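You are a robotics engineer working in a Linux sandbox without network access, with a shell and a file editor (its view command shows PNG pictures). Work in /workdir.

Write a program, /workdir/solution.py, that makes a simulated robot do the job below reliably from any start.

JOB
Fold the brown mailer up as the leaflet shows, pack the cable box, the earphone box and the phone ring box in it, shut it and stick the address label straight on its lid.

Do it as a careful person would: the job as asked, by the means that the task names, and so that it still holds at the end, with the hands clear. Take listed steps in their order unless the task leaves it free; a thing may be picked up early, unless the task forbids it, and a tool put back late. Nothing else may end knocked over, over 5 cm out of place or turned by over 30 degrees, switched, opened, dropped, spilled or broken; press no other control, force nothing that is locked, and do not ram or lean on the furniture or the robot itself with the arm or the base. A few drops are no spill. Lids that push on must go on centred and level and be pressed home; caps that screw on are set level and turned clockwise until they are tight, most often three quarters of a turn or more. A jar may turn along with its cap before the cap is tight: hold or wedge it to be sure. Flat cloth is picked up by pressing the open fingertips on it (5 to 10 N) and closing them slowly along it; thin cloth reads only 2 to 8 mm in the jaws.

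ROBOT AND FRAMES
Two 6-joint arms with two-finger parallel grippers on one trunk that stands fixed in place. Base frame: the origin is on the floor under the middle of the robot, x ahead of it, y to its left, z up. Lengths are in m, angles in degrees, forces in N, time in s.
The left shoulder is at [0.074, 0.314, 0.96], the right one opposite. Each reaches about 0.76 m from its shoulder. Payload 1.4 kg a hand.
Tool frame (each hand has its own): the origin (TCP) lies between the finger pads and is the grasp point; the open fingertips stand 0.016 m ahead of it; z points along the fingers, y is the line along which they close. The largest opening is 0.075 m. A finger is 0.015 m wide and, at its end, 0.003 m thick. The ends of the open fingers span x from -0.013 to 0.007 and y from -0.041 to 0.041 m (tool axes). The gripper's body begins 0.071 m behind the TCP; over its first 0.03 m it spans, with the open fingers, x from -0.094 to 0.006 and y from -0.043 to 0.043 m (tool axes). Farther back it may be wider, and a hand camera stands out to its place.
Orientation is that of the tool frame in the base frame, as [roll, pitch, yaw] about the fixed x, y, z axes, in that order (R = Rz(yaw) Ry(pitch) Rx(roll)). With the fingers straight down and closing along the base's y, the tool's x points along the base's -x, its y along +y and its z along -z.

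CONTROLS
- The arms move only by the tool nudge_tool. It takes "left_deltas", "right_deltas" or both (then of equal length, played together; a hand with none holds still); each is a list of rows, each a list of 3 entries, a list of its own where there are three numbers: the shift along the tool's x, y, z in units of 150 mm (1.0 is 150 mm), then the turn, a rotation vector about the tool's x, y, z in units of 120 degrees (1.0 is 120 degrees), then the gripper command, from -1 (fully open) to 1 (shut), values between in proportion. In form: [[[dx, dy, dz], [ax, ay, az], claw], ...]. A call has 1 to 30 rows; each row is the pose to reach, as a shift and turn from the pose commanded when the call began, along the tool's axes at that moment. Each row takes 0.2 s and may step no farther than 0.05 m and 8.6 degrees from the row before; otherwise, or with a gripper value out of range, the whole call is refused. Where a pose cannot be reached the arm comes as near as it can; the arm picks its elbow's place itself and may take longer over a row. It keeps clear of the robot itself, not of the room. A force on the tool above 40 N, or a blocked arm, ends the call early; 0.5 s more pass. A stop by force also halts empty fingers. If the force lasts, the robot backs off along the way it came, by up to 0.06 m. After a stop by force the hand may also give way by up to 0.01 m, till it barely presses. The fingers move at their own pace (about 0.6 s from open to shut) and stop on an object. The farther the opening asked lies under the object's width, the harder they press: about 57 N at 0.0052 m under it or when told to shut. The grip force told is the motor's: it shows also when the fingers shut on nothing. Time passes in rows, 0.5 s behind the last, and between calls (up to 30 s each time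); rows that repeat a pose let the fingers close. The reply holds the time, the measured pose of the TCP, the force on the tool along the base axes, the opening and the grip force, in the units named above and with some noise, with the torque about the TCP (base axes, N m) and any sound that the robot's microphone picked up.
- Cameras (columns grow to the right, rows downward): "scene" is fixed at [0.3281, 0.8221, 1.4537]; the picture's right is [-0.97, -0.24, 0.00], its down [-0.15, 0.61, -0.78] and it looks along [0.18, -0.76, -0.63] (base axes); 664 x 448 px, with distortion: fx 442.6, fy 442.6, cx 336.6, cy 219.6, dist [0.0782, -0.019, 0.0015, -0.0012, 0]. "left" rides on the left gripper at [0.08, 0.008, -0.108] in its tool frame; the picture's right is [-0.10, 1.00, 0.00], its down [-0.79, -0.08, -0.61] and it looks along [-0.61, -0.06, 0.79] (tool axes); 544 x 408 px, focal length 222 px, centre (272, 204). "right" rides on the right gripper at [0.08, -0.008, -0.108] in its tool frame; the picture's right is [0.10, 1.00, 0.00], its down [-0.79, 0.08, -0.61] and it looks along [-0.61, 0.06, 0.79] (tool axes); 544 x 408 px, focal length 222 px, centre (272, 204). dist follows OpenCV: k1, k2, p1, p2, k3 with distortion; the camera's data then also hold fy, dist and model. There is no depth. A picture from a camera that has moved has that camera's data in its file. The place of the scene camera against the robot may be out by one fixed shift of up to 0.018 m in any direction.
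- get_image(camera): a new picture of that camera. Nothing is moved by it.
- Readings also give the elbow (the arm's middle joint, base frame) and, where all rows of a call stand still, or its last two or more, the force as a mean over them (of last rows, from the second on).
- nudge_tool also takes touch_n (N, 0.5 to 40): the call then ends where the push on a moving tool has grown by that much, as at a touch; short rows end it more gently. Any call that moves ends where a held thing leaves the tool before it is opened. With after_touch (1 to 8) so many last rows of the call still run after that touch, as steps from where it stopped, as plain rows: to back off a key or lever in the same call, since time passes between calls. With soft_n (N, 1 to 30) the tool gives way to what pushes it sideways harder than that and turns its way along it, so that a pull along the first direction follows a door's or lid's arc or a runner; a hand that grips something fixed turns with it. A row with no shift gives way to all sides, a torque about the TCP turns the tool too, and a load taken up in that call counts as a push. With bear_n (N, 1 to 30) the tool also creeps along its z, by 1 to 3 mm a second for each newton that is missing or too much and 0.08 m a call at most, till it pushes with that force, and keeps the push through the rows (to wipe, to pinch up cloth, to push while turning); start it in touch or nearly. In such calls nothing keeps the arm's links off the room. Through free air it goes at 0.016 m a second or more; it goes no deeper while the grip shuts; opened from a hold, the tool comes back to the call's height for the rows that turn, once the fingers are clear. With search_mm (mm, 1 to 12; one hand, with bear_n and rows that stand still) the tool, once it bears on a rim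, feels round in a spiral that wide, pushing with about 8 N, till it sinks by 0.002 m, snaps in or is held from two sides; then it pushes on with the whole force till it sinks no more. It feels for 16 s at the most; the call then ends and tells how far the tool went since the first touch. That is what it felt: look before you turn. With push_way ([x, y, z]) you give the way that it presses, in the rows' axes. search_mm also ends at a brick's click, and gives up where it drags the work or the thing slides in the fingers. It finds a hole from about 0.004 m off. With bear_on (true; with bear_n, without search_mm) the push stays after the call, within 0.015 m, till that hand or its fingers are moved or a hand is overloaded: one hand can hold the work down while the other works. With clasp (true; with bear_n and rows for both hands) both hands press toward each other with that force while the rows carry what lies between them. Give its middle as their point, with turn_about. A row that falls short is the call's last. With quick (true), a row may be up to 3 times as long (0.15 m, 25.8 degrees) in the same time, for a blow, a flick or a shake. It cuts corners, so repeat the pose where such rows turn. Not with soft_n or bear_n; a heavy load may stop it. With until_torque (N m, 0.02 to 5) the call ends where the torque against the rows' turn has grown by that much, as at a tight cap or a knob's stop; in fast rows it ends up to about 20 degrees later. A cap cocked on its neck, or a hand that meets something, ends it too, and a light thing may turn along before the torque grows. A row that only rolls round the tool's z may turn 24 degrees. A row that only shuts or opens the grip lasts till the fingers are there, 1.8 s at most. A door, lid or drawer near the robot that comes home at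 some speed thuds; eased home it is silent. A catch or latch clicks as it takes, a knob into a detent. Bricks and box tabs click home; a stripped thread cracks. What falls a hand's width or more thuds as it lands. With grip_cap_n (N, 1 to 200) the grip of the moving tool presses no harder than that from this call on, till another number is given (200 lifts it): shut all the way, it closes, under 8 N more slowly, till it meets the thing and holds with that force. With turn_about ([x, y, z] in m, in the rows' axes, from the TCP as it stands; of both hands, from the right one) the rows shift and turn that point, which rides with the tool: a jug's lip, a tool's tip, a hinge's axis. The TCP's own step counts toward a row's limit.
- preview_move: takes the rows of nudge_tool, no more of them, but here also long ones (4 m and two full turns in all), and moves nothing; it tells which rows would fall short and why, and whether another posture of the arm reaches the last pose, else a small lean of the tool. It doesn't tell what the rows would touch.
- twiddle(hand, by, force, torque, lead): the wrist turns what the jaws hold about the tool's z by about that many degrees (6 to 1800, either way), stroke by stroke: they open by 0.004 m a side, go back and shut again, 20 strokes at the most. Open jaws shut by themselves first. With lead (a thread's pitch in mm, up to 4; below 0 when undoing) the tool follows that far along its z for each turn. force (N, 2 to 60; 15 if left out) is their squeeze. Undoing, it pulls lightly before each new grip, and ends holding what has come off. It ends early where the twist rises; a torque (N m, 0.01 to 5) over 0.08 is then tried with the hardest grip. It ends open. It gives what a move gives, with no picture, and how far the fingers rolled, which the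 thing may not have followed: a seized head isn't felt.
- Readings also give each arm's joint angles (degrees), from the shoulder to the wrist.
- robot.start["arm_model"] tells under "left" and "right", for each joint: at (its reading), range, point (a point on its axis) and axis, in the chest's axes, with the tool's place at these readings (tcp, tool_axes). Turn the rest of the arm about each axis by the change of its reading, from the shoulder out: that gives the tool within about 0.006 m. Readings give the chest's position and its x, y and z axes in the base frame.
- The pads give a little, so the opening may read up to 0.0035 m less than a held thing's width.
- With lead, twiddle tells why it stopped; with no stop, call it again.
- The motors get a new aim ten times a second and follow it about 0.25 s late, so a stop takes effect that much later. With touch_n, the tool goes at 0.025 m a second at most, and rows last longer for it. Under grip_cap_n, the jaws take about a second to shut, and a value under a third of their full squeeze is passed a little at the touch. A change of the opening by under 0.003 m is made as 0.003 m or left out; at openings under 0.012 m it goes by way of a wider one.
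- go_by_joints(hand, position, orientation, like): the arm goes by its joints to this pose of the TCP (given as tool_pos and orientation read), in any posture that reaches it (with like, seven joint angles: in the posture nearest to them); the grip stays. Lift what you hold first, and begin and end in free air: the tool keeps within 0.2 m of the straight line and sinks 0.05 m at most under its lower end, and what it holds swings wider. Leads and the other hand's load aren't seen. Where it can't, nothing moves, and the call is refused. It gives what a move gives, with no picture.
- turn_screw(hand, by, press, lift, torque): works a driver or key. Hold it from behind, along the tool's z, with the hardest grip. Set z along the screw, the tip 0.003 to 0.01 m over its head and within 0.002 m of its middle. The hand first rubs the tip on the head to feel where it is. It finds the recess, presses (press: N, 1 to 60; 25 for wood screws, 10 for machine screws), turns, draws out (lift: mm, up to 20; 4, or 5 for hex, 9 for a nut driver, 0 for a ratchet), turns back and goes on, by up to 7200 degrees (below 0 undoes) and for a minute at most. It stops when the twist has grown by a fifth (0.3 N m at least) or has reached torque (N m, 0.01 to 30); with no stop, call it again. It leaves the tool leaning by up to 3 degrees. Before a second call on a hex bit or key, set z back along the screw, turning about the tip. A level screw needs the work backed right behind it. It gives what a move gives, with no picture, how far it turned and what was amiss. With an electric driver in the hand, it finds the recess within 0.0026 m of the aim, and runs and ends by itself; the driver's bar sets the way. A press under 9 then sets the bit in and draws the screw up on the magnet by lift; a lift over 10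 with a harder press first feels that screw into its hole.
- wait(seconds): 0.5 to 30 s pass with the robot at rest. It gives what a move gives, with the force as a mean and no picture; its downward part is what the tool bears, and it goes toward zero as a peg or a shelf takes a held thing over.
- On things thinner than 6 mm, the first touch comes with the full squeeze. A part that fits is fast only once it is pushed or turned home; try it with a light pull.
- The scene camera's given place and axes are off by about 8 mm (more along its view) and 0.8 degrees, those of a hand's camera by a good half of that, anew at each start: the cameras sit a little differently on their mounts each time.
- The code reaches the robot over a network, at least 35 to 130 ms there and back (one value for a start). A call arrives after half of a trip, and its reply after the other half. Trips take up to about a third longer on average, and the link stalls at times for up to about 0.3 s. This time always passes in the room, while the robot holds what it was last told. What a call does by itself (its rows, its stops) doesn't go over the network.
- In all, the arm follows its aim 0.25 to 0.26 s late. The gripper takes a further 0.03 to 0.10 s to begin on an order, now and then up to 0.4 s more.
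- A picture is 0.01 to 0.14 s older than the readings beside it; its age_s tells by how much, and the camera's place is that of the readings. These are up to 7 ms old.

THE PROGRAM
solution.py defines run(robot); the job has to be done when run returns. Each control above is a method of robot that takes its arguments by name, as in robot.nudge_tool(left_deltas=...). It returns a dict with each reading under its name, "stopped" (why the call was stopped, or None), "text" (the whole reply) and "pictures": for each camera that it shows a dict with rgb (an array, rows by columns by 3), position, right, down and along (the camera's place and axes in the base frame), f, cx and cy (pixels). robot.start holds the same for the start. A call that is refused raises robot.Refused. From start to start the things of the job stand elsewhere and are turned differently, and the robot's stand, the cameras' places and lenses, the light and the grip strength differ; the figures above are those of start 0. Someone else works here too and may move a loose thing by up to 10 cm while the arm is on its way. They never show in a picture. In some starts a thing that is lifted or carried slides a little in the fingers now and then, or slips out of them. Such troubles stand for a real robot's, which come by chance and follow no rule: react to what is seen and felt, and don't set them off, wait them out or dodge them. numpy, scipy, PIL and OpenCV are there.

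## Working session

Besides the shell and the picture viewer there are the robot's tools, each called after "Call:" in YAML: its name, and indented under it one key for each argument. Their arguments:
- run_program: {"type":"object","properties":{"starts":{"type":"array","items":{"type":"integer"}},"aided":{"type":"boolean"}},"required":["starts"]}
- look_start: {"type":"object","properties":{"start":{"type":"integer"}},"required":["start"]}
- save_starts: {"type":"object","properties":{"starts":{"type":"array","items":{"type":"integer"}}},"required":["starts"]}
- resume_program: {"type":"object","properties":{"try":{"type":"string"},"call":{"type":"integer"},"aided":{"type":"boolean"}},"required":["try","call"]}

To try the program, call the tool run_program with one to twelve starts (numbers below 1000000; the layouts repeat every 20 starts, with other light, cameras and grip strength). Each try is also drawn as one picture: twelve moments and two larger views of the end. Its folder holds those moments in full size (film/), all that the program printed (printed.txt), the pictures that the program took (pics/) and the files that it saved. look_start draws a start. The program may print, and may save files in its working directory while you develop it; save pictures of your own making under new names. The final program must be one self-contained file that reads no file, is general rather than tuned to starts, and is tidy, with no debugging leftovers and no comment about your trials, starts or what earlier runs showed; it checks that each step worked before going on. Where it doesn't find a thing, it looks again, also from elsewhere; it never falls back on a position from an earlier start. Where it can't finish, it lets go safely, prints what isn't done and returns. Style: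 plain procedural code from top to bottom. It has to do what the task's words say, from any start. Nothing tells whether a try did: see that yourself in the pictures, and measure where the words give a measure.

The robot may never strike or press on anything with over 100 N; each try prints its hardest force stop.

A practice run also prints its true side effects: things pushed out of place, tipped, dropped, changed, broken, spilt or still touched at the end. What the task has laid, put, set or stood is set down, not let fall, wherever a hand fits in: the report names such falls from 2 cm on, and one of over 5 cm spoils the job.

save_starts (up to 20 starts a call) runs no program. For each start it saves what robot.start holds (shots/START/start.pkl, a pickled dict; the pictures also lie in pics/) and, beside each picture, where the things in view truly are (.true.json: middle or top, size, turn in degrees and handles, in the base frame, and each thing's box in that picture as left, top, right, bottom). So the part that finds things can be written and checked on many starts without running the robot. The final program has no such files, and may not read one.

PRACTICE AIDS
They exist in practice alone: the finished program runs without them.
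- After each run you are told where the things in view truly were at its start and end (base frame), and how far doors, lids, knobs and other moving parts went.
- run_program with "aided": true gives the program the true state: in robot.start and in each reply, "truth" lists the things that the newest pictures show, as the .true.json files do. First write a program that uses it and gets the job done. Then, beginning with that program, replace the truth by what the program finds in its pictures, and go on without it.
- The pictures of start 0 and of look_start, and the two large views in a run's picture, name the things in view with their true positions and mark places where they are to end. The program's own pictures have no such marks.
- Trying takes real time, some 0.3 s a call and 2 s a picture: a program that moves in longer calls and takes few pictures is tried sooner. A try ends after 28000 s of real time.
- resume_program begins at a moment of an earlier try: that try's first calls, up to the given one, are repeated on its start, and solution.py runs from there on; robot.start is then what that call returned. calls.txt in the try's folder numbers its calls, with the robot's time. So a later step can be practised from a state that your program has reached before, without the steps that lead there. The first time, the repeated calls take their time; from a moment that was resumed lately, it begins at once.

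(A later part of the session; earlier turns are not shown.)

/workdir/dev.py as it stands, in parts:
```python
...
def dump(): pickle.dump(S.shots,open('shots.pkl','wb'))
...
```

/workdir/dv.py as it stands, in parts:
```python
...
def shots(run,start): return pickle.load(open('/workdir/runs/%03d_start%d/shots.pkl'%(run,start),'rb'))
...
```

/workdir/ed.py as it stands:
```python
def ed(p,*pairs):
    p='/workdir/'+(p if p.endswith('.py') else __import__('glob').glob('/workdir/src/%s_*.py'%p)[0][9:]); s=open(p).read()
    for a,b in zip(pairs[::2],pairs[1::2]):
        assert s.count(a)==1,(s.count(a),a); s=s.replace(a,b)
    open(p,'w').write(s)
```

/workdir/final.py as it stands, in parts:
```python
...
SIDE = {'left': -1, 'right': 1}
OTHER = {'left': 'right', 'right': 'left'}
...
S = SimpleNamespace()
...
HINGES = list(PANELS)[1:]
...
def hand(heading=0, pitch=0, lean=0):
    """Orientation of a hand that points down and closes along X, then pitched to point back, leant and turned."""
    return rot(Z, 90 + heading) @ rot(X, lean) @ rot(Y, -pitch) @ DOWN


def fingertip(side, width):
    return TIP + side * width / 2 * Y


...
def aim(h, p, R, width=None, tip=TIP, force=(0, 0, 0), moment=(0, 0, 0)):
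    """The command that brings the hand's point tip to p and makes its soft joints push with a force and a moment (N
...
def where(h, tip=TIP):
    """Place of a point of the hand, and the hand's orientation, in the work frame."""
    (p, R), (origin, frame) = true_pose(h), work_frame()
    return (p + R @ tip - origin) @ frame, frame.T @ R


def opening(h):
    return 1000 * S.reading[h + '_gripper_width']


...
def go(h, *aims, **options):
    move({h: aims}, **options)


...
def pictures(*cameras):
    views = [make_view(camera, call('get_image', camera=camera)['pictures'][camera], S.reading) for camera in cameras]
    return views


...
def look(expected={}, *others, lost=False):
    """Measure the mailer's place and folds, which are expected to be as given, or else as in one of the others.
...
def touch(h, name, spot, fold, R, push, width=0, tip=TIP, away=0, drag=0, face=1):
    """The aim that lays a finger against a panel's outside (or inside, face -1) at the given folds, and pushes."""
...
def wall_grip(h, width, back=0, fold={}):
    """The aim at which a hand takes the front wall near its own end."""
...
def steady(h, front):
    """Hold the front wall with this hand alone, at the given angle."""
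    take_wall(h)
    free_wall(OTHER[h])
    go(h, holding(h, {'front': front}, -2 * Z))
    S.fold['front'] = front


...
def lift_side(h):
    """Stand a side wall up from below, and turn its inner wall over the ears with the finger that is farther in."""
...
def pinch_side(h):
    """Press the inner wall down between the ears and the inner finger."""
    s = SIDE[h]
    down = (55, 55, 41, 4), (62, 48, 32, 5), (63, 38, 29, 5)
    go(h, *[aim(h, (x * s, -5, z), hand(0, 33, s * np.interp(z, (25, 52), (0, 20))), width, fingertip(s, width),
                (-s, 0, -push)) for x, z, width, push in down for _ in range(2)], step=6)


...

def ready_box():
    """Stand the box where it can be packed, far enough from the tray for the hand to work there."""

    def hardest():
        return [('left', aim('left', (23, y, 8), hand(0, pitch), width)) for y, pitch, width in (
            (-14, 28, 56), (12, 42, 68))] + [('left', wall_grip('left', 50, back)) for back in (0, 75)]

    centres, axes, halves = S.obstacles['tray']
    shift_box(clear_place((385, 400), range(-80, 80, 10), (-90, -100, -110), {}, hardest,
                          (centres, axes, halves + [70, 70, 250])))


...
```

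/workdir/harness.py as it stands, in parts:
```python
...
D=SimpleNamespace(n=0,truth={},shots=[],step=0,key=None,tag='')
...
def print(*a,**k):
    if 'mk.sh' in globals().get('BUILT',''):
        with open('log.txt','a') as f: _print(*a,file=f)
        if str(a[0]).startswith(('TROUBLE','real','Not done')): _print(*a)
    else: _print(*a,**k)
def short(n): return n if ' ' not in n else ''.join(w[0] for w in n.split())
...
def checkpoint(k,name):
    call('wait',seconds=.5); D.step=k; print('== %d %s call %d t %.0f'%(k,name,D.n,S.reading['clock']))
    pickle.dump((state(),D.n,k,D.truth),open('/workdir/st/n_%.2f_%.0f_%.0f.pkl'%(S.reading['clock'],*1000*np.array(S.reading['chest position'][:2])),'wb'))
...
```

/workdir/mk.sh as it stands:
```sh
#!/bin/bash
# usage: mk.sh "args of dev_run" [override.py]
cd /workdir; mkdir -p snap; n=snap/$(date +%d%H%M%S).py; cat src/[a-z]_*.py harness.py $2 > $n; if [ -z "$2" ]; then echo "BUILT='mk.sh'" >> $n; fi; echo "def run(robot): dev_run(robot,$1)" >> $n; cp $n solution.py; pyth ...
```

Call:
resume_program:
  try: "103_start207"
  call: 422
  aided: true

```text
start 207: the program ran to its end; ended at 532 s after 69 calls; force stops 0; side effects: none; picture: runs/105_start207/film.png
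truly, at the start (base frame, m): brown mailer middle [0.306, 0.012, 0.751], turned -93.0 degrees; cable box middle [0.475, 0.304, 0.762], turned -140.0 degrees; brown mailer inside top [0.31, 0.011, 0.753], turned -93.0 degrees; earphone box middle [0.428, 0.366, 0.762], turned -148.0 degrees; phone ring box middle [0.381, 0.428, 0.762], turned -137.0 degrees; address label middle [0.411, -0.315, 0.825], turned -90.0 degrees; brown mailer front wall middle [0.226, 0.015, 0.751], turned to 0.0 degrees (shut 90.0, open 0.0); brown mailer right front ear middle [0.223, -0.092, 0.751], turned to -0.0 degrees (shut 90.0, open 0.0); brown mailer right outer wall middle [0.301, -0.106, 0.751], turned to -0.0 degrees (shut 90.0, open 0.0); brown mailer left inner wall middle [0.314, 0.193, 0.751], turned to -0.0 degrees (shut 90.0, open 0.0); brown mailer back wall middle [0.387, 0.008, 0.751], turned to -0.0 degrees (shut 90.0, open 0.0); brown mailer right wall top middle [0.3, -0.138, 0.751], turned to -0.0 degrees (shut 90.0, open 0.0); brown mailer left front ear middle [0.232, 0.122, 0.751], turned to -0.0 degrees (shut 90.0, open 0.0); brown mailer left wall top middle [0.313, 0.161, 0.751], turned to -0.0 degrees (shut 90.0, open 0.0); brown mailer right back ear middle [0.381, -0.099, 0.751], turned to 0.0 degrees (shut 90.0, open 0.0); brown mailer left outer wall middle [0.312, 0.129, 0.751], turned to -0.0 degrees (shut 90.0, open 0.0)
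truly, at the end (base frame, m): brown mailer middle [0.383, 0.149, 0.751], turned -90.0 degrees; cable box middle [0.479, 0.307, 0.762], turned -139.0 degrees; brown mailer inside top [0.387, 0.149, 0.753], turned -90.0 degrees; earphone box middle [0.43, 0.368, 0.762], turned -147.0 degrees; phone ring box middle [0.382, 0.43, 0.762], turned -136.0 degrees; address label middle [0.411, -0.315, 0.825], turned -90.0 degrees; brown mailer left lid wing middle [0.436, 0.247, 0.86], turned to 0.0 degrees (shut 90.0, open 0.0); brown mailer left wall top middle [0.384, 0.235, 0.81], turned to 89.3 degrees (shut 90.0, open 0.0); brown mailer tuck flap middle [0.436, 0.149, 0.935], turned to 0.9 degrees (shut 90.0, open 0.0); brown mailer left outer wall middle [0.384, 0.238, 0.781], turned to 89.5 degrees (shut 90.0, open 0.0); brown mailer left inner wall middle [0.384, 0.231, 0.781], turned to 89.9 degrees (shut 90.0, open 0.0); brown mailer lid middle [0.435, 0.149, 0.859], turned to -1.1 degrees (shut 90.0, open 0.0); label feeder middle [0.455, -0.315, 0.787], turned -90.0 degrees; brown mailer front wall middle [0.331, 0.15, 0.78], turned to 89.1 degrees (shut 90.0, open 0.0); picking tray middle [0.431, 0.368, 0.757], turned -142.0 degrees; brown mailer back wall middle [0.435, 0.149, 0.781], turned to 90.1 degrees (shut 90.0, open 0.0)
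truly, parts that move: brown mailer front wall turns from 90 (shut) to 0 (open) degrees: 0 at the start, 0 to 89.5 on the way, 89.1 at the end; brown mailer right front ear turns from 90 (shut) to 0 (open) degrees: -0 at the start, -0 to 101 on the way, 89.6 at the end; brown mailer right outer wall turns from 90 (shut) to 0 (open) degrees: -0 at the start, -0 to 90.4 on the way, 89.6 at the end; brown mailer left inner wall turns from 90 (shut) to 0 (open) degrees: -0 at the start, -0 to 89.9 on the way, 89.9 at the end; brown mailer back wall turns from 90 (shut) to 0 (open) degrees: -0 at the start, -0 to 90.1 on the way, 90.1 at the end; brown mailer right wall top turns from 90 (shut) to 0 (open) degrees: -0 at the start, -0 to 98.8 on the way, 80.4 at the end; brown mailer left front ear turns from 90 (shut) to 0 (open) degrees: -0 at the start, -0 to -0 on the way, -0 at the end; brown mailer left wall top turns from 90 (shut) to 0 (open) degrees: -0 at the start, -0 to 89.4 on the way, 89.3 at the end
resumed /workdir/st/n_486.70_-0_0.pkl
== 13 roll_side right call 423 t 488
  0 roll_side 169/5 [382 148 -91] e [6 0 0] front=89(+1) back=89(-1) lbe=89(+1) lo=90(+1) lt=89(-4) li=90(+5) rfe=101(+3) 
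   pk seat 23 front=89 back=90 rbe=94 rfe=94 ro=90 rt=99 ri=60 [ 77. -10.  31.] w21.7/6
   pk seat 18 front=89 back=90 rbe=94 rfe=93 ro=90 rt=96 ri=64 [78. -9. 31.] w20.6/27
   pk seat 13.5 front=89 back=90 rbe=94 rfe=93 ro=90 rt=90 ri=72 [79. -9. 31.] w19.2/46
   pk lean 0 front=89 back=90 rbe=94 rfe=93 ro=90 rt=89 ri=73 [ 77. -10.  32.] w19.2/45
   stop stopped in row 2 (right hand): the held thing left the tool; the comma
   pk lean 6 front=89 back=92 rbe=89 rfe=90 ro=90 rt=72 ri=103 [82. -8. 32.] w11.9/7
   pk lean 12 front=89 back=92 rbe=89 rfe=89 ro=89 rt=71 ri=103 [81. -8. 32.] w13.6/14
   pk lean 18 front=89 back=90 rbe=89 rfe=89 ro=89 rt=62 ri=107 [81. -8. 33.] w16.1/23
   stop stopped in row 3 (right hand): the held thing left the tool; the comma
   pk lean 0 front=89 back=90 rbe=90 rfe=90 ro=90 rt=72 ri=102 [81. -9. 32.] w13.6/3
   heard click
   stop stopped in row 3 (right hand): the held thing left the tool; the comma
   pk seat 9.5 front=89 back=89 rbe=90 rfe=90 ro=90 rt=81 ri=100 [84. -8. 24.] w9.5/3
   pk end front=89 back=91 rbe=90 rfe=90 ro=90 rt=80 ri=99 [ 78. -16.  87.] w39.5/0
TROUBLE 13 end ['roll_side', 'seat_tabs']
   sync [-0. -0.  1.] [-0. -0.  0.]
real 148 s, began 22:03:19
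```

```bash
cd /workdir && cp -r src src_103 && cat > x1.py <<'E'
def pk(tag,cams=('scene',)):
    pictures(*cams); T=D.truth
    print('   pk',tag,*['%s=%.0f'%(short(k),T[k]['now']) for k in HINGES if k in T and T[k]['t']>D.n-len(cams) and ('right' in k or k in('front','back')) and 'wing' not in k],where('right')[0].round(),'w%.1f/%.0f'%(opening('right'),S.reading['right_finger_force']))
def roll_side(h):
    s,names=SIDE[h],[h+' '+name for name in('outer','top','inner','back ear','front ear')]; steady(OTHER[h],90); R=hand(0,33)
    look(); lift_side(h); pinch_side(h)
    for width,z,push in[(23,34,4),(18,29,4),(13.5,24,4),(9.5,20,5),(9.5,18,9),(9.5,15,14)]: go(h,*[aim(h,((90-width/2)*s,-5,z),R,width,force=-push*Z)]*2)
    p=where(h)[0]; go(h,aim(h,p,R),*[aim(h,p,R,40)]*2); go(h,aim(h,(80*s,-15,90),hand(0,28,10*s)))
    look(dict(zip(names,(52,48,65,90,90)))); checkpoint(13,'sprung')
    outer=h+' outer'; tip=fingertip(-s,66); angle=S.fold[outer]
    def R(a): return hand(0,np.interp(a,(20,70),(10,33)),48*s)
    def wall(a,push): return touch(h,outer,(130*s,-5),{outer:a},R(a),push,66,tip)
    go(h,*[aim(h,(x*s,-5,z),R(angle),66,tip) for x,z in((130,120),(185,90),(165,42))],wall(angle-12,0),step=25); pk('at')
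    for a in np.linspace(angle,90,4): go(h,wall(a,1.5),step=12); pk('wall %d'%a)
    for x,z,width,push in((55,55,41,4),(62,48,32,5),(63,38,29,5)):
        go(h,*[aim(h,(x*s,-5,z),hand(0,33,s*np.interp(z,(25,52),(0,20))),width,fingertip(s,width),(-s,0,-push)) for _ in range(2)],step=6); pk('down')
    R=hand(0,33)
    for width,z,push in[(23,34,4),(18,29,4),(13.5,24,4),(9.5,20,5),(9.5,18,9),(9.5,15,14)]: go(h,*[aim(h,((90-width/2)*s,-5,z),R,width,force=-push*Z)]*2); pk('seat')
STEPS=[(globals()[f.__name__],*a) for f,*a in STEPS]
E
./mk.sh -1,False x1.py
```

```text
(no output)
```

Call:
resume_program:
  try: "103_start207"
  call: 422
  aided: true

```text
start 207: the program ran to its end; ended at 538 s after 85 calls; force stops 0; side effects: ob box is still touched; ob box front is still touched; ob box right side is still touched; ob box right inner is still touched; picture: runs/106_start207/film.png
truly, at the start (base frame, m): brown mailer middle [0.306, 0.012, 0.751], turned -93.0 degrees; cable box middle [0.475, 0.304, 0.762], turned -140.0 degrees; brown mailer inside top [0.31, 0.011, 0.753], turned -93.0 degrees; earphone box middle [0.428, 0.366, 0.762], turned -148.0 degrees; phone ring box middle [0.381, 0.428, 0.762], turned -137.0 degrees; address label middle [0.411, -0.315, 0.825], turned -90.0 degrees; brown mailer front wall middle [0.226, 0.015, 0.751], turned to 0.0 degrees (shut 90.0, open 0.0); brown mailer right front ear middle [0.223, -0.092, 0.751], turned to -0.0 degrees (shut 90.0, open 0.0); brown mailer right outer wall middle [0.301, -0.106, 0.751], turned to -0.0 degrees (shut 90.0, open 0.0); brown mailer left inner wall middle [0.314, 0.193, 0.751], turned to -0.0 degrees (shut 90.0, open 0.0); brown mailer back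 wall middle [0.387, 0.008, 0.751], turned to -0.0 degrees (shut 90.0, open 0.0); brown mailer right wall top middle [0.3, -0.138, 0.751], turned to -0.0 degrees (shut 90.0, open 0.0); brown mailer left front ear middle [0.232, 0.122, 0.751], turned to -0.0 degrees (shut 90.0, open 0.0); brown mailer left wall top middle [0.313, 0.161, 0.751], turned to -0.0 degrees (shut 90.0, open 0.0); brown mailer right back ear middle [0.381, -0.099, 0.751], turned to 0.0 degrees (shut 90.0, open 0.0); brown mailer left outer wall middle [0.312, 0.129, 0.751], turned to -0.0 degrees (shut 90.0, open 0.0)
truly, at the end (base frame, m): brown mailer middle [0.383, 0.149, 0.751], turned -91.0 degrees; cable box middle [0.479, 0.307, 0.762], turned -139.0 degrees; earphone box middle [0.43, 0.368, 0.762], turned -147.0 degrees; phone ring box middle [0.382, 0.43, 0.762], turned -136.0 degrees; address label middle [0.411, -0.315, 0.825], turned -90.0 degrees; brown mailer right front ear middle [0.352, 0.064, 0.78], turned to 89.5 degrees (shut 90.0, open 0.0); brown mailer right outer wall middle [0.382, 0.06, 0.781], turned to 89.9 degrees (shut 90.0, open 0.0); brown mailer right inner wall middle [0.382, 0.067, 0.783], turned to 108.5 degrees (shut 90.0, open 0.0); brown mailer right wall top middle [0.382, 0.064, 0.811], turned to 71.6 degrees (shut 90.0, open 0.0); brown mailer right back ear middle [0.411, 0.063, 0.779], turned to 89.5 degrees (shut 90.0, open 0.0); brown mailer front wall middle [0.331, 0.149, 0.78], turned to 88.4 degrees (shut 90.0, open 0.0); brown mailer left inner wall middle [0.384, 0.23, 0.781], turned to 89.9 degrees (shut 90.0, open 0.0); brown mailer left wall top middle [0.384, 0.234, 0.81], turned to 89.3 degrees (shut 90.0, open 0.0); brown mailer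 left outer wall middle [0.384, 0.237, 0.781], turned to 89.5 degrees (shut 90.0, open 0.0); brown mailer back wall middle [0.434, 0.148, 0.781], turned to 90.2 degrees (shut 90.0, open 0.0); brown mailer right lid wing middle [0.434, 0.05, 0.86], turned to -1.3 degrees (shut 90.0, open 0.0)
truly, parts that move: brown mailer front wall turns from 90 (shut) to 0 (open) degrees: 0 at the start, 0 to 89.5 on the way, 88.4 at the end; brown mailer right front ear turns from 90 (shut) to 0 (open) degrees: -0 at the start, -0 to 101 on the way, 89.5 at the end; brown mailer right outer wall turns from 90 (shut) to 0 (open) degrees: -0 at the start, -0 to 90.5 on the way, 89.9 at the end; brown mailer left inner wall turns from 90 (shut) to 0 (open) degrees: -0 at the start, -0 to 89.9 on the way, 89.9 at the end; brown mailer back wall turns from 90 (shut) to 0 (open) degrees: -0 at the start, -0 to 90.2 on the way, 90.2 at the end; brown mailer right wall top turns from 90 (shut) to 0 (open) degrees: -0 at the start, -0 to 98.8 on the way, 71.6 at the end; brown mailer left front ear turns from 90 (shut) to 0 (open) degrees: -0 at the start, -0 to -0 on the way, -0 at the end; brown mailer left wall top turns from 90 (shut) to 0 (open) degrees: -0 at the start, -0 to 89.4 on the way, 89.3 at the end
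resumed /workdir/st/n_486.70_-0_0.pkl
== 13 roll_side right call 423 t 488
  0 roll_side 170/4 [382 148 -91] e [6 0 0] front=89(+1) back=89(-1) lbe=89(+1) lo=90(+1) lt=89(-4) li=90(+5) rfe=101(+3) 
   stop stopped in row 9 (right hand): the held thing left the tool; the comma
  1 roll_side 77/1 [383 149 -90] e [ 6  0 -1] rbe=90(-6) rfe=90(-0) ro=52(+3) rt=57(-7) ri=53(+6) 
== 13 sprung call 460 t 515
   pk at front=89 back=91 rbe=90 rfe=90 ro=52 rt=57 ri=53 [100.  -4.  52.] w66.1/0
   pk wall 54 front=89 back=91 rbe=90 rfe=90 ro=58 rt=57 ri=53 [89. -5. 61.] w66.1/0
   pk wall 66 front=89 back=91 rbe=90 rfe=90 ro=65 rt=57 ri=53 [84. -6. 64.] w66.1/0
   pk wall 78 front=89 back=91 rbe=90 rfe=90 ro=72 rt=57 ri=53 [79. -7. 65.] w66.1/1
   pk wall 90 front=89 back=91 rbe=90 rfe=90 ro=80 rt=57 ri=53 [73. -7. 67.] w66.1/0
   pk down front=89 back=91 rbe=90 rfe=91 ro=78 rt=46 ri=77 [ 77. -12.  46.] w40.9/1
   pk down front=89 back=91 rbe=90 rfe=92 ro=82 rt=16 ri=112 [ 77. -12.  45.] w32.5/10
   stop stopped in row 3 (right hand): the held thing left the tool; the comma
   pk down front=89 back=88 rbe=90 rfe=90 ro=89 rt=61 ri=102 [ 81. -17.  21.] w28.3/0
   pk seat front=89 back=90 rbe=90 rfe=90 ro=89 rt=64 ri=106 [ 84. -17.  21.] w23.4/0
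   pk seat front=89 back=90 rbe=90 rfe=90 ro=90 rt=66 ri=107 [ 85. -16.  18.] w18.5/0
   pk seat front=89 back=90 rbe=90 rfe=90 ro=90 rt=70 ri=109 [ 86. -16.  13.] w13.6/0
   pk seat front=89 back=90 rbe=90 rfe=90 ro=90 rt=71 ri=109 [ 86. -16.  10.] w9.5/2
   pk seat front=89 back=90 rbe=90 rfe=90 ro=90 rt=71 ri=109 [ 86. -17.   7.] w9.5/2
   pk seat front=88 back=90 rbe=90 rfe=90 ro=90 rt=72 ri=108 [ 87. -17.   4.] w9.5/3
== 14 end call 507 t 538
real 191 s, began 22:06:42
```

```bash
cd /workdir && tail -3 runs/106_start207/calls.txt | cut -c1-200; grep -n "grip_cap" src/*.py | cut -c1-220; cat > x1.py <<'E'
def pk(tag,cams=('scene',)):
    pictures(*cams); T=D.truth
    print('   pk',tag,*['%s=%.0f'%(short(k),T[k]['now']) for k in HINGES if k in T and T[k]['t']>D.n-len(cams) and ('right' in k or k in('front','back')) and 'wing' not in k],where('right')[0].round(),'w%.1f/%.0f'%(opening('right'),S.reading['right_finger_force']))
def ready_box():
    h='right'; s=1; R=hand(0,33)
    for cap in(8,12,18):
        for width,z,push in[(16,20,0),(16,36,0)]: go(h,*[aim(h,((90-width/2)*s,-5,z),R,width,force=-push*Z)]*2)
        pk('up')
        go(h,*[aim(h,(85.5*s,-5,34),R,0)]*5,grip_cap_n=cap); pk('shut %d'%cap)
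        for z,push in((30,6),(26,12),(22,18),(18,24)): go(h,*[aim(h,(85.5*s,-5,z),R,force=-push*Z)]*2); pk('push %d'%push)
        if S.clicked: break
    p=where(h)[0]; go(h,aim(h,p,R),*[aim(h,p,R,40)]*2,grip_cap_n=200); go(h,aim(h,(80*s,-15,90),hand(0,28,10*s))); pk('end')
STEPS=[(globals()[f.__name__],*a) for f,*a in STEPS]
E
sed -i 's/^def ready_box():$/def ready_box():\n    S.clicked=False/' x1.py; ./mk.sh -1,False x1.py
```

```text
505 537.2 s nudge_tool
506 537.4 s get_image
507 538.5 s wait
src/g_pack.py:29:    go(h,*[aim(h,p+trim*[1,1,0],R,0)]*2,grip_cap_n=12); tool,axes=where(h,0*Z)
src/g_pack.py:46:    go(h,*[aim(h,p+step,R,width+6,middle) for step in((0,0,0),(0,0,0),(0,0,20),(0,-30-y,110))],step=20,grip_cap_n=200); look()
```

Call:
resume_program:
  try: "106_start207"
  call: 507
  aided: true

```text
start 207: the program ran to its end; ended at 563 s after 47 calls; force stops 0; side effects: ob box front is still touched; picture: runs/107_start207/film.png
truly, at the start (base frame, m): brown mailer middle [0.306, 0.012, 0.751], turned -93.0 degrees; cable box middle [0.475, 0.304, 0.762], turned -140.0 degrees; brown mailer inside top [0.31, 0.011, 0.753], turned -93.0 degrees; earphone box middle [0.428, 0.366, 0.762], turned -148.0 degrees; phone ring box middle [0.381, 0.428, 0.762], turned -137.0 degrees; address label middle [0.411, -0.315, 0.825], turned -90.0 degrees; brown mailer front wall middle [0.226, 0.015, 0.751], turned to 0.0 degrees (shut 90.0, open 0.0); brown mailer right front ear middle [0.223, -0.092, 0.751], turned to -0.0 degrees (shut 90.0, open 0.0); brown mailer right outer wall middle [0.301, -0.106, 0.751], turned to -0.0 degrees (shut 90.0, open 0.0); brown mailer left inner wall middle [0.314, 0.193, 0.751], turned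 to -0.0 degrees (shut 90.0, open 0.0); brown mailer back wall middle [0.387, 0.008, 0.751], turned to -0.0 degrees (shut 90.0, open 0.0); brown mailer right wall top middle [0.3, -0.138, 0.751], turned to -0.0 degrees (shut 90.0, open 0.0); brown mailer left front ear middle [0.232, 0.122, 0.751], turned to -0.0 degrees (shut 90.0, open 0.0); brown mailer left wall top middle [0.313, 0.161, 0.751], turned to -0.0 degrees (shut 90.0, open 0.0); brown mailer right back ear middle [0.381, -0.099, 0.751], turned to 0.0 degrees (shut 90.0, open 0.0); brown mailer left outer wall middle [0.312, 0.129, 0.751], turned to -0.0 degrees (shut 90.0, open 0.0)
truly, at the end (base frame, m): brown mailer middle [0.382, 0.147, 0.752], turned -91.0 degrees; cable box middle [0.479, 0.307, 0.762], turned -139.0 degrees; brown mailer inside top [0.386, 0.147, 0.753], turned -91.0 degrees; earphone box middle [0.43, 0.368, 0.762], turned -147.0 degrees; phone ring box middle [0.382, 0.43, 0.762], turned -136.0 degrees; address label middle [0.411, -0.315, 0.825], turned -90.0 degrees; brown mailer right wall top middle [0.38, 0.062, 0.81], turned to 79.6 degrees (shut 90.0, open 0.0); brown mailer front wall middle [0.33, 0.148, 0.78], turned to 89.0 degrees (shut 90.0, open 0.0); brown mailer left inner wall middle [0.383, 0.229, 0.782], turned to 90.0 degrees (shut 90.0, open 0.0); brown mailer left wall top middle [0.383, 0.232, 0.81], turned to 89.3 degrees (shut 90.0, open 0.0); brown mailer right front ear middle [0.351, 0.063, 0.78], turned to 89.5 degrees (shut 90.0, open 0.0); brown mailer right inner wall middle [0.38, 0.066, 0.783], turned to 99.5 degrees (shut 90.0, open 0.0); brown mailer left outer wall middle [0.383, 0.236, 0.781], turned to 89.5 degrees (shut 90.0, open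 0.0); brown mailer right outer wall middle [0.38, 0.059, 0.781], turned to 89.6 degrees (shut 90.0, open 0.0); brown mailer right lid wing middle [0.432, 0.048, 0.86], turned to -1.3 degrees (shut 90.0, open 0.0); brown mailer right back ear middle [0.409, 0.062, 0.779], turned to 89.5 degrees (shut 90.0, open 0.0)
truly, parts that move: brown mailer front wall turns from 90 (shut) to 0 (open) degrees: 0 at the start, 0 to 89.5 on the way, 89 at the end; brown mailer right front ear turns from 90 (shut) to 0 (open) degrees: -0 at the start, -0 to 101 on the way, 89.5 at the end; brown mailer right outer wall turns from 90 (shut) to 0 (open) degrees: -0 at the start, -0 to 90.5 on the way, 89.6 at the end; brown mailer left inner wall turns from 90 (shut) to 0 (open) degrees: -0 at the start, -0 to 90 on the way, 90 at the end; brown mailer back wall turns from 90 (shut) to 0 (open) degrees: -0 at the start, -0 to 88.8 on the way, 88.8 at the end; brown mailer right wall top turns from 90 (shut) to 0 (open) degrees: -0 at the start, -0 to 98.8 on the way, 79.6 at the end; brown mailer left front ear turns from 90 (shut) to 0 (open) degrees: -0 at the start, -0 to -0 on the way, -0 at the end; brown mailer left wall top turns from 90 (shut) to 0 (open) degrees: -0 at the start, -0 to 89.4 on the way, 89.3 at the end
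resumed /workdir/st/n_538.50_-0_0.pkl
== 14 ready_box call 508 t 540
   pk up front=88 back=92 rbe=90 rfe=90 ro=90 rt=71 ri=108 [86. -8. 28.] w16.4/0
   pk shut 8 front=88 back=92 rbe=90 rfe=90 ro=90 rt=71 ri=109 [85. -7. 28.] w8.8/19
   pk push 6 front=88 back=92 rbe=90 rfe=90 ro=90 rt=71 ri=109 [86. -9. 26.] w8.8/19
   pk push 12 front=88 back=92 rbe=90 rfe=90 ro=90 rt=71 ri=109 [ 86. -10.  25.] w8.8/19
   pk push 18 front=88 back=92 rbe=90 rfe=90 ro=90 rt=71 ri=109 [ 88. -11.  23.] w8.8/19
   pk push 24 front=88 back=92 rbe=90 rfe=90 ro=90 rt=78 ri=103 [ 91. -13.  18.] w9.1/20
   pk up front=88 back=90 rbe=90 rfe=90 ro=90 rt=75 ri=104 [87. -8. 26.] w16.1/0
   pk shut 12 front=89 back=90 rbe=90 rfe=90 ro=90 rt=75 ri=105 [86. -7. 29.] w9.1/20
   pk push 6 front=88 back=90 rbe=90 rfe=90 ro=90 rt=75 ri=105 [87. -8. 27.] w9.1/20
   pk push 12 front=88 back=90 rbe=90 rfe=90 ro=90 rt=75 ri=105 [ 87. -10.  26.] w9.1/20
   pk push 18 front=88 back=90 rbe=90 rfe=90 ro=90 rt=75 ri=105 [ 88. -11.  24.] w9.1/20
   heard click
   pk push 24 front=88 back=90 rbe=90 rfe=90 ro=90 rt=80 ri=100 [ 92. -15.  16.] w9.1/20
   pk end front=89 back=90 rbe=90 rfe=90 ro=90 rt=80 ri=100 [ 82. -18.  82.] w39.5/0
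== 15 end call 554 t 563
real 99 s, began 22:14:16
```

```bash
cd /workdir && cat src/i_run.py && cat ed.py
```

```text
"## The job"
STEPS=[(calibrate,),(survey,),(square_up,),(lift_flap,),(push_flap,),(fold_back,),(fold_front,),(press_walls,),*[(step,h) for h in HANDS for step in(fold_ears,crease_side,roll_side)],(ready_box,),*[(pack,name) for name in ITEMS],(ready_lid,),(fold_flap,),(fold_wing,'right'),(fold_wing,'left'),(shut_lid,),(stick_label,)]
def begin(robot):
    vars(S).update(robot=robot,reading=robot.start,aims={},clicked=False,grips={},locked={},load=None,way_back={},labelled=False,tried=set(),stirred={},worked=set(),guesses=[],flat_place=None,box_place=None,fold=dict.fromkeys(FOLDS,0),mounts={},wood={},obstacles={})
    S.errors={camera:np.zeros(6) for camera in CAMERAS}; S.usual=np.zeros(18); S.doubt=np.diag(np.r_[[1.2]*12,[8]*3,[.7]*3]**2); work_at(0,0,0)
    for h in HANDS: stand_still(h)
def back_away(h):
    """Draw a hand back along its fingers and up; a box in the left hand stays in it."""
    s=SIDE[h]; p,R=where(h); width=S.aims[h].width if opening(h)<1 or h=='left' and S.load else min(opening(h)+14,75)
    def path(way,last):
        back=p-way*R[:,2]; up=np.maximum(back,(-999,-999,110)); out=np.maximum(up*[s,1,1],(180,-999,160))*[s,1,1]
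        return [aim(h,spot,R,width) for spot in(p,p,back,up)]+[aim(h,out,last,width)]
    def margins(option): return [min(room(h,goal,width)[:2]) for goal in path(*option)]+[5+option[0]/10-(option[1] is not R)]
    go(h,*path(*best(itertools.product((60,40,20,0),(R,hand(45*s,30))),margins)),step=20)
def withdraw():
    """Let go of the mailer and take both hands away from it."""
    for h in HANDS[::-1]:
        try:
            let_go(h)
            if where(h)[0][2]<200 or abs(where(h)[0][0])<180: back_away(h)
        except Trouble as trouble: print('The %s hand did not get clear: %s.'%(h,trouble))
    park(*HANDS)
    dbg(print('   sync',*[(S.aims[h].command[0]-read_pose(h,S.reading)[0]).round() for h in HANDS]))
def attempt(step,*arguments):
    """Do a step; where it does not work, stand back, see how things are and try again."""
    S.worked=set()
    for tries in range(1,4):
        try:
            if tries>1:
                withdraw()
                if S.place.any(): look(lost=True)
            put_back()
            return step(*arguments)
        except Trouble as trouble:
            print('%s, try %d: %s.'%(step.__name__,tries,trouble))
            dbg(snag(trouble))
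    raise Trouble('%s did not work'%step.__name__)
def give_up():
    """Put back what is in the hands and stand clear."""
    try:
        withdraw()
        for h,way in S.way_back.items():
            go(h,*way,step=15); width=min(opening(h)+14,75)
            go(h,*[SimpleNamespace(**vars(goal)|{'width':width}) for goal in(way[-1],*way[::-1])],step=15); park(h)
    except Trouble as trouble: print('The hands did not get clear: %s.'%trouble)
def run(robot):
    begin(robot)
    for k,step in enumerate(STEPS):
        try: attempt(*step)
        except Trouble:
            give_up(); print('Not done:',', '.join(' '.join([job.__name__.replace('_',' '),*parts]) for job,*parts in STEPS[k:]))
            return
    print('The mailer is folded, packed, shut and labelled.')
def ed(p,*pairs):
    p='/workdir/'+(p if p.endswith('.py') else __import__('glob').glob('/workdir/src/%s_*.py'%p)[0][9:]); s=open(p).read()
    for a,b in zip(pairs[::2],pairs[1::2]):
        assert s.count(a)==1,(s.count(a),a); s=s.replace(a,b)
    open(p,'w').write(s)
```

```bash
cd /workdir && python3 - <<'E'
from ed import ed
ed('f','''    """Slide down the double wall with a closing, light pinch until its tabs click into the base."""
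    s,R=SIDE[h],hand(0,33); again=[(16,20,0),(16,32,0),(13,26,3),(9.3,22,5),(9.3,19,9),(9.3,16,14)]
    for width,z,push in[(23,34,4),(18,29,4),(13.5,24,4),(9.5,20,5),(9.5,18,9),(9.5,15,14)]+2*again:
        go(h,*[aim(h,((90-width/2)*s,-5,z),R,width,force=-push*Z)]*2)
''','''    """Slide down the double wall with a closing pinch, lightly and then firmly, until its tabs click into the base.

    Where the tabs stick on the base and keep the pinch open, leaning the hand outward draws them up.
    """
    s,R=SIDE[h],hand(0,33); light=[(23,34,4),(18,29,4),(13.5,24,4),(9.5,20,5),(9.5,18,9),(9.5,15,14)]
    firm=[(20,20,0),(20,36,0),(0,34,0),(0,30,6),(0,22,18),(0,15,27)]
    for width,z,push in light+3*firm:
        span=width or 9; go(h,*[aim(h,((90-span/2)*s,-5,z),R,width,force=-push*Z)]*3,grip_cap_n=200 if width else 12)
        if width<14 and opening(h)>span+2: go(h,*[aim(h,where(h)[0],hand(0,33,8*s))]*2)
''','''go(h,aim(h,p,R),*[aim(h,p,R,40)]*2); go(h,aim(h,(80*s''','''go(h,aim(h,p,R)); go(h,*[aim(h,p,R,40)]*2,grip_cap_n=200); go(h,aim(h,(80*s''',
'''[wall(a,1.5) for a in np.linspace(angle,90,4)]''','''[wall(a,3) for a in np.linspace(angle,96,5)]''')
ed('f','force=-push*Z)]*3,grip_cap_n=200 if width else 12)','force=-push*Z)]*(2 if width else 3),grip_cap_n=200 if width else 12)')
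ed('e',"go(h,*[wall_grip(h,0)]*3)","go(h,*[wall_grip(h,0)]*3,grip_cap_n=200)")
E
cat > mkst.py <<'E'
# checkpoint from a saved look: mkst.py run start shot step
from dv import *
r,k,i,step=map(int,sys.argv[1:5]); sh=shots(r,k); s=sh[i]; st=dict(s['S']); 
if i+1<len(sh): st['fold']=sh[i+1]['S']['fold']; st['place']=sh[i+1]['S']['place']
pickle.dump((st,s['n'],step,s['truth']),open('/workdir/st/n_%.2f_%.0f_%.0f.pkl'%(s['read']['clock'],*1000*np.array(s['read']['chest position'][:2])),'wb')); print(s['n'],s['read']['clock'],s['tag'])
E
python3 mkst.py 103 207 55 13; grep -n "^6[0-9][0-9] .*get_image" runs/103_start207/calls.txt | tr '\n' ';'
cat > x1.py <<'E'
def pk(tag,cams=('scene',)):
    pictures(*cams); T=D.truth
    print('   pk',tag,*['%s=%.0f'%(short(k),T[k]['now']) for k in HINGES if k in T and T[k]['t']>D.n-len(cams) and k in('right outer','right top','right inner','left outer','left top','left inner')])
def wrap(f):
    def g(*a): f(*a); pk(f.__name__)
    return g
right_side=wrap(right_side); pinch_side=wrap(pinch_side); seat_tabs=wrap(seat_tabs); press_side=wrap(press_side)
STEPS=[(globals()[f.__name__],*a) for f,*a in STEPS]
E
./mk.sh -1,False x1.py
```

```text
714 679.7 look<roll_side
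639:639 634.5 s get_image;640:640 634.6 s get_image;641:641 634.7 s get_image;
```

Call:
resume_program:
  try: "106_start207"
  call: 460
  aided: true

```text
start 207: the program ran to its end; ended at 553 s after 55 calls; force stops 0; side effects: ob box front is still touched; picture: runs/108_start207/film.png
truly, at the start (base frame, m): brown mailer middle [0.306, 0.012, 0.751], turned -93.0 degrees; cable box middle [0.475, 0.304, 0.762], turned -140.0 degrees; brown mailer inside top [0.31, 0.011, 0.753], turned -93.0 degrees; earphone box middle [0.428, 0.366, 0.762], turned -148.0 degrees; phone ring box middle [0.381, 0.428, 0.762], turned -137.0 degrees; address label middle [0.411, -0.315, 0.825], turned -90.0 degrees; brown mailer front wall middle [0.226, 0.015, 0.751], turned to 0.0 degrees (shut 90.0, open 0.0); brown mailer right front ear middle [0.223, -0.092, 0.751], turned to -0.0 degrees (shut 90.0, open 0.0); brown mailer right outer wall middle [0.301, -0.106, 0.751], turned to -0.0 degrees (shut 90.0, open 0.0); brown mailer left inner wall middle [0.314, 0.193, 0.751], turned to -0.0 degrees (shut 90.0, open 0.0); brown mailer back wall middle [0.387, 0.008, 0.751], turned to -0.0 degrees (shut 90.0, open 0.0); brown mailer right wall top middle [0.3, -0.138, 0.751], turned to -0.0 degrees (shut 90.0, open 0.0); brown mailer left front ear middle [0.232, 0.122, 0.751], turned to -0.0 degrees (shut 90.0, open 0.0); brown mailer left wall top middle [0.313, 0.161, 0.751], turned to -0.0 degrees (shut 90.0, open 0.0); brown mailer right back ear middle [0.381, -0.099, 0.751], turned to 0.0 degrees (shut 90.0, open 0.0); brown mailer left outer wall middle [0.312, 0.129, 0.751], turned to -0.0 degrees (shut 90.0, open 0.0)
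truly, at the end (base frame, m): brown mailer middle [0.382, 0.147, 0.752], turned -91.0 degrees; cable box middle [0.479, 0.307, 0.762], turned -139.0 degrees; brown mailer inside top [0.386, 0.147, 0.753], turned -91.0 degrees; earphone box middle [0.43, 0.368, 0.762], turned -147.0 degrees; phone ring box middle [0.382, 0.43, 0.762], turned -136.0 degrees; address label middle [0.411, -0.315, 0.825], turned -90.0 degrees; brown mailer right wall top middle [0.38, 0.062, 0.81], turned to 90.3 degrees (shut 90.0, open 0.0); brown mailer front wall middle [0.33, 0.148, 0.78], turned to 89.1 degrees (shut 90.0, open 0.0); brown mailer left inner wall middle [0.383, 0.229, 0.781], turned to 89.9 degrees (shut 90.0, open 0.0); brown mailer left wall top middle [0.383, 0.233, 0.81], turned to 89.3 degrees (shut 90.0, open 0.0); brown mailer right lid wing middle [0.433, 0.048, 0.86], turned to -1.3 degrees (shut 90.0, open 0.0); brown mailer left outer wall middle [0.383, 0.236, 0.781], turned to 89.5 degrees (shut 90.0, open 0.0); brown mailer right outer wall middle [0.38, 0.059, 0.781], turned to 89.5 degrees (shut 90.0, open 0.0); brown mailer right inner wall middle [0.38, 0.066, 0.781], turned to 89.0 degrees (shut 90.0, open 0.0); brown mailer right front ear middle [0.351, 0.063, 0.779], turned to 89.4 degrees (shut 90.0, open 0.0); brown mailer right back ear middle [0.409, 0.062, 0.779], turned to 89.4 degrees (shut 90.0, open 0.0)
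truly, parts that move: brown mailer front wall turns from 90 (shut) to 0 (open) degrees: 0 at the start, 0 to 89.5 on the way, 89.1 at the end; brown mailer right front ear turns from 90 (shut) to 0 (open) degrees: -0 at the start, -0 to 101 on the way, 89.4 at the end; brown mailer right outer wall turns from 90 (shut) to 0 (open) degrees: -0 at the start, -0 to 90.5 on the way, 89.5 at the end; brown mailer left inner wall turns from 90 (shut) to 0 (open) degrees: -0 at the start, -0 to 89.9 on the way, 89.9 at the end; brown mailer back wall turns from 90 (shut) to 0 (open) degrees: -0 at the start, -0 to 88.8 on the way, 88.8 at the end; brown mailer right wall top turns from 90 (shut) to 0 (open) degrees: -0 at the start, -0 to 98.8 on the way, 90.3 at the end; brown mailer left front ear turns from 90 (shut) to 0 (open) degrees: -0 at the start, -0 to -0 on the way, -0 at the end; brown mailer left wall top turns from 90 (shut) to 0 (open) degrees: -0 at the start, -0 to 89.4 on the way, 89.3 at the end
resumed /workdir/st/n_515.00_-0_0.pkl
== 13 roll_side right call 461 t 516
  0 roll_side 79/1 [383 149 -90] e [ 6  1 -1] front=89(+1) back=91(-3) lo=90(+1) lt=89(-4) li=90(+6) rbe=90(-8) rfe=90(-2) ro=52(+2) rt=57(-3) ri=53(+3) 
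   pk right_side lo=90 lt=89 li=90 ro=90 rt=57 ri=53
   stop stopped in row 16 (right hand): the held thing left the tool; the comm
   pk pinch_side lo=90 lt=89 li=90 ro=89 rt=76 ri=91
   heard click
   stop stopped in row 2 (right hand): the held thing left the tool; the comma
   pinch 9.5 9.5 7 [ 84. -15.  18.]
   pk seat_tabs lo=90 lt=89 li=90 ro=90 rt=80 ri=100
  4 roll_side 85/0 [384 150 -90] e [ 5  0 -1] rbe=90(+0) ro=90(+1) rt=80(+4) ri=100(-4) 
   pk press_side lo=90 lt=89 li=90 ro=90 rt=90 ri=89
  6 roll_side 113/3 [382 147 -91] e [ 6  1 -1] rt=90(-7) ri=89(+7) 
== 14 end call 515 t 553
real 138 s, began 22:19:56
```

Call:
resume_program:
  try: "103_start207"
  call: 714
  aided: true

```text
start 207: the program ran to its end; ended at 774 s after 131 calls; force stops 1, the hardest at 50 N; side effects: none; picture: runs/109_start207/film.png
truly, at the start (base frame, m): brown mailer middle [0.306, 0.012, 0.751], turned -93.0 degrees; cable box middle [0.475, 0.304, 0.762], turned -140.0 degrees; brown mailer inside top [0.31, 0.011, 0.753], turned -93.0 degrees; earphone box middle [0.428, 0.366, 0.762], turned -148.0 degrees; phone ring box middle [0.381, 0.428, 0.762], turned -137.0 degrees; address label middle [0.411, -0.315, 0.825], turned -90.0 degrees; brown mailer front wall middle [0.226, 0.015, 0.751], turned to 0.0 degrees (shut 90.0, open 0.0); brown mailer right front ear middle [0.223, -0.092, 0.751], turned to -0.0 degrees (shut 90.0, open 0.0); brown mailer right outer wall middle [0.301, -0.106, 0.751], turned to -0.0 degrees (shut 90.0, open 0.0); brown mailer left inner wall middle [0.314, 0.193, 0.751], turned to -0.0 degrees (shut 90.0, open 0.0); brown mailer back wall middle [0.387, 0.008, 0.751], turned to -0.0 degrees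 (shut 90.0, open 0.0); brown mailer right wall top middle [0.3, -0.138, 0.751], turned to -0.0 degrees (shut 90.0, open 0.0); brown mailer left front ear middle [0.232, 0.122, 0.751], turned to -0.0 degrees (shut 90.0, open 0.0); brown mailer left wall top middle [0.313, 0.161, 0.751], turned to -0.0 degrees (shut 90.0, open 0.0); brown mailer right back ear middle [0.381, -0.099, 0.751], turned to 0.0 degrees (shut 90.0, open 0.0); brown mailer left outer wall middle [0.312, 0.129, 0.751], turned to -0.0 degrees (shut 90.0, open 0.0)
truly, at the end (base frame, m): brown mailer middle [0.38, 0.144, 0.751], turned -91.0 degrees; cable box middle [0.479, 0.307, 0.762], turned -139.0 degrees; brown mailer inside top [0.384, 0.144, 0.753], turned -91.0 degrees; earphone box middle [0.431, 0.369, 0.762], turned -147.0 degrees; phone ring box middle [0.382, 0.43, 0.762], turned -136.0 degrees; address label middle [0.411, -0.315, 0.825], turned -90.0 degrees; brown mailer left lid wing middle [0.434, 0.241, 0.86], turned to 0.0 degrees (shut 90.0, open 0.0); brown mailer left wall top middle [0.382, 0.23, 0.81], turned to 89.2 degrees (shut 90.0, open 0.0); brown mailer tuck flap middle [0.431, 0.143, 0.935], turned to 0.8 degrees (shut 90.0, open 0.0); brown mailer left outer wall middle [0.382, 0.233, 0.781], turned to 89.5 degrees (shut 90.0, open 0.0); brown mailer left inner wall middle [0.382, 0.226, 0.781], turned to 90.1 degrees (shut 90.0, open 0.0); brown mailer lid middle [0.432, 0.143, 0.859], turned to -0.2 degrees (shut 90.0, open 0.0); brown mailer front wall middle [0.328, 0.145, 0.78], turned to 88.8 degrees (shut 90.0, open 0.0); label feeder middle [0.455, -0.315, 0.787], turned -90.0 degrees; picking tray middle [0.431, 0.369, 0.757], turned -142.0 degrees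; brown mailer back wall middle [0.432, 0.143, 0.781], turned to 90.2 degrees (shut 90.0, open 0.0)
truly, parts that move: brown mailer front wall turns from 90 (shut) to 0 (open) degrees: 0 at the start, 0 to 91.3 on the way, 88.8 at the end; brown mailer right front ear turns from 90 (shut) to 0 (open) degrees: -0 at the start, -0 to 109.1 on the way, 89.4 at the end; brown mailer right outer wall turns from 90 (shut) to 0 (open) degrees: -0 at the start, -0 to 90.6 on the way, 51.6 at the end; brown mailer left inner wall turns from 90 (shut) to 0 (open) degrees: -0 at the start, -0 to 90.1 on the way, 90.1 at the end; brown mailer back wall turns from 90 (shut) to 0 (open) degrees: -0 at the start, -0 to 90.2 on the way, 90.2 at the end; brown mailer right wall top turns from 90 (shut) to 0 (open) degrees: -0 at the start, -10.4 to 98.9 on the way, 21.4 at the end; brown mailer left front ear turns from 90 (shut) to 0 (open) degrees: -0 at the start, -0 to -0 on the way, -0 at the end; brown mailer left wall top turns from 90 (shut) to 0 (open) degrees: -0 at the start, -0 to 89.4 on the way, 89.2 at the end
resumed /workdir/st/n_679.70_-0_0.pkl
== 13 roll_side right call 715 t 681
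  0 roll_side 76/0 [382 148 -91] e [6 0 0] front=89(+1) back=88(-0) lo=90(+1) lt=89(-4) li=90(+6) rbe=90(-5) rfe=90(+2) ro=52(+1) rt=20(+5) ri=76(-5) 
   pk right_side lo=90 lt=89 li=90 ro=90 rt=20 ri=76
   stop stopped in row 17 (right hand): the held thing left the tool; the comm
   pk pinch_side lo=90 lt=89 li=90 ro=89 rt=45 ri=117
   stop stopped in row 2 (right hand): the held thing left the tool; the comma
   pinch 9.5 9.1 4 [ 84. -13.  15.]
   pinch 9.5 9.1 4 [ 85. -14.  11.]
   pinch 9.5 9.5 4 [ 85. -16.   8.]
   pinch 0.0 10.1 17 [83. -7. 30.]
   pinch 0.0 9.1 11 [84. -9. 27.]
   pinch 0.0 9.1 9 [ 87. -12.  18.]
   pinch 0.0 9.1 11 [ 90. -18.  -0.]
   pinch 0.0 10.1 10 [84. -6. 29.]
   pinch 0.0 8.4 27 [85. -8. 27.]
   pinch 0.0 8.4 27 [ 86. -12.  24.]
   edged right hand would fall short: row 2, 3, 4 (row 2: the arm would meet the robot's body; short by 0.006 m and 1.0
   pinch 0.0 8.4 27 [ 92. -13.  16.]
   pinch 0.0 10.1 11 [85. -7. 30.]
   pinch 0.0 8.8 31 [86. -8. 27.]
   pinch 0.0 8.4 30 [ 88. -10.  24.]
   pinch 0.0 8.4 29 [ 92. -14.  16.]
   pk seat_tabs lo=90 lt=89 li=90 ro=52 rt=23 ri=76
   pk right_side lo=90 lt=89 li=90 ro=90 rt=23 ri=76
   stop stopped in row 17 (right hand): the held thing left the tool; the comm
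   pk pinch_side lo=90 lt=89 li=90 ro=89 rt=46 ri=117
   pinch 9.5 10.1 4 [ 83. -13.  16.]
   pinch 9.5 9.8 1 [ 84. -15.  10.]
   pinch 9.5 9.8 2 [ 84. -16.   7.]
   pinch 0.0 10.5 12 [82. -7. 30.]
   pinch 0.0 8.4 27 [84. -8. 27.]
   pinch 0.0 8.4 27 [ 85. -11.  24.]
   edged right hand would fall short: row 2, 3, 4 (row 2: the arm would meet the robot's body; short by 0.009 m and 2.0
   pinch 0.0 8.4 27 [ 90. -14.  16.]
   stop stopped in row 2 (right hand): the force on the tool passed its limit 
TROUBLE 13 a move was stopped: stopped in row 2 (right hand): the force on the tool passed its limit at 50 N (the readings are from after the stop); the commanded pose is now the measured one ['roll_side', 'g', 'seat_tabs', 'go']
   sync [0. 1. 0.] [-2.  0. -8.]
real 370 s, began 22:42:30
```

```bash
cd /workdir && cat runs/103_start209/log.txt | cut -c1-200
```

```text
== 0 calibrate call 1 t 1
  1 mailer 381/15 [324 -75 -94   0] e [ 0  4 -1] tilt 0 
  2 calibrate 273/12 [324 -79 -93] e [-3  0 -1] 
== 1 survey call 28 t 19
  5 label 43/1 [ 401 -415  -90   75] e [-10   0   0] tilt 0 
  6 tray 131/2 [398 273  91  -1] 
  7 leaflet 89/0 [ 629 -117  -83] 
== 2 square_up call 46 t 26
  10 drag 165/3 [334 -79 -91] e [-4 -2  0] 
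== 3 lift_flap call 65 t 46
   peek 12 lift_flap [334 -79 -91] z752 tilt 0 back=26 lid=12
  13 lift_flap 158/3 [334 -79 -91] e [-6 -2  0] back=8(+0) 
== 4 push_flap call 100 t 85
   stop stopped (left hand): the force on the tool passed its limit at 40 N (t
push_flap, try 1: a hand gave way: stopped (left hand): the force on the tool passed its limit at 40 N (the readings are from after the stop); the commanded pose is now the measured one.
   snag ['push_flap:708', 'rest:1151', 'rest:373']
   peek 14 snag [ 296  -66 -104] z757 tilt 3 back=62
   sync [ 4.  3. -8.] [ 1. -1. -1.]
  15  239/5 [ 281  -64 -109] e [-6 -2 -1] back=34(-1) flap=1(+11) 
   put back [ 275.  -66. -110.] [335. -80. -90.]
  17 drag 172/20 [314 -65 -99] e [-5 -2 -1] back=26(+1) 
  19 drag 213/11 [324 -70 -97] e [-5 -3  0] 
  21 drag 212/9 [335 -71 -92] e [-6 -3  0] 
== 5 fold_back call 176 t 169
   peek 22 fold_back [335 -71 -92] z752 tilt 0 back=136
  23 fold_back 198/4 [334 -69 -92] e [-5 -3  0] back=78(-0) flap=1(+1) 
== 6 fold_front call 202 t 214
  24 rock 206/5 [338 -69 -92] e [-5 -4  0] tilt=71(+1) back=71(+1) 
  25 take_wall 174/7 [338 -69 -92] e [-5 -4  0] tilt=71(+1) 
  26 fold_front 107/5 [ 392 -110  -98] e [-6 -4  0] front=98(-1) 
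== 7 press_walls call 229 t 243
  27 press_walls 158/5 [ 395 -110  -97] e [-6 -4  0] front=57(-0) 
   peek 28 press_back [ 379 -109 -101] z752 tilt 0 back=162 rbe=-77
  29 press_back 153/0 [ 368 -109 -104] e [-7 -3 -1] front=49(+1) back=99(+0) lbe=-44(-0) 
== 8 fold_ears left call 267 t 312
  32 fold_ear 152/4 [ 376 -105 -103] e [-8 -4 -1] front=80(+0) 
   peek 33 fold_ear [ 377 -106 -104] z752 tilt 0 back=79 lbe=171
  34 fold_ear 133/3 [ 377 -106 -104] e [-9 -3 -1] back=81(-1) lbe=102(+1) rbe=-43(+1) 
   peek 36 fold_ear [ 378 -107 -104] z751 tilt 0 lfe=81
  37 fold_ear 188/2 [ 378 -107 -104] e [-9 -3 -1] lfe=46(+0) 
   peek 39 fold_ear [ 378 -107 -104] z751 tilt 0 lfe=81
fold_ears, try 1: the left front ear does not stay in.
   snag ['fold_ears:781', 'require:368']
   peek 41 snag [ 378 -107 -104] z751 tilt 0
   sync [ 4.  2. -7.] [ 1. -0. -1.]
  42  273/2 [ 379 -108 -103] e [-9 -4 -1] front=56(+0) 
  44 fold_ear 187/4 [ 378 -105 -102] e [-8 -4 -1] front=81(+0) 
   peek 45 fold_ear [ 378 -106 -102] z751 tilt 0 lfe=81
   peek 48 fold_ear [ 378 -106 -103] z751 tilt 0 lfe=81
fold_ears, try 2: the left front ear does not stay in.
   snag ['fold_ears:781', 'require:368']
   peek 50 snag [ 379 -107 -103] z751 tilt 0
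   sync [ 6.  2. -9.] [ 1. -0. -1.]
  51  254/1 [ 380 -108 -102] e [-9 -4 -1] front=58(-1) 
  52 take_wall 228/4 [ 380 -108 -102] e [-9 -4 -1] ri=0(+12) 
  53 fold_ear 185/3 [ 381 -105 -102] e [-9 -5  0] front=81(+0) rt=0(-12) 
   peek 54 fold_ear [ 380 -106 -101] z751 tilt 0 lfe=98 rt=0
  55 fold_ear 180/3 [ 380 -106 -102] e [-9 -4  0] lfe=57(+0) 
   peek 57 fold_ear [ 380 -106 -101] z751 tilt 0 lfe=93 rt=0
fold_ears, try 3: the left front ear does not stay in.
   snag ['fold_ears:781', 'require:368']
   peek 59 snag [ 380 -106 -102] z751 tilt 0 rt=0
TROUBLE 8 fold_ears did not work ['attempt']
   sync [  4.   2. -11.] [ 2. -0. -2.]
real 1029 s, began 20:26:29
```

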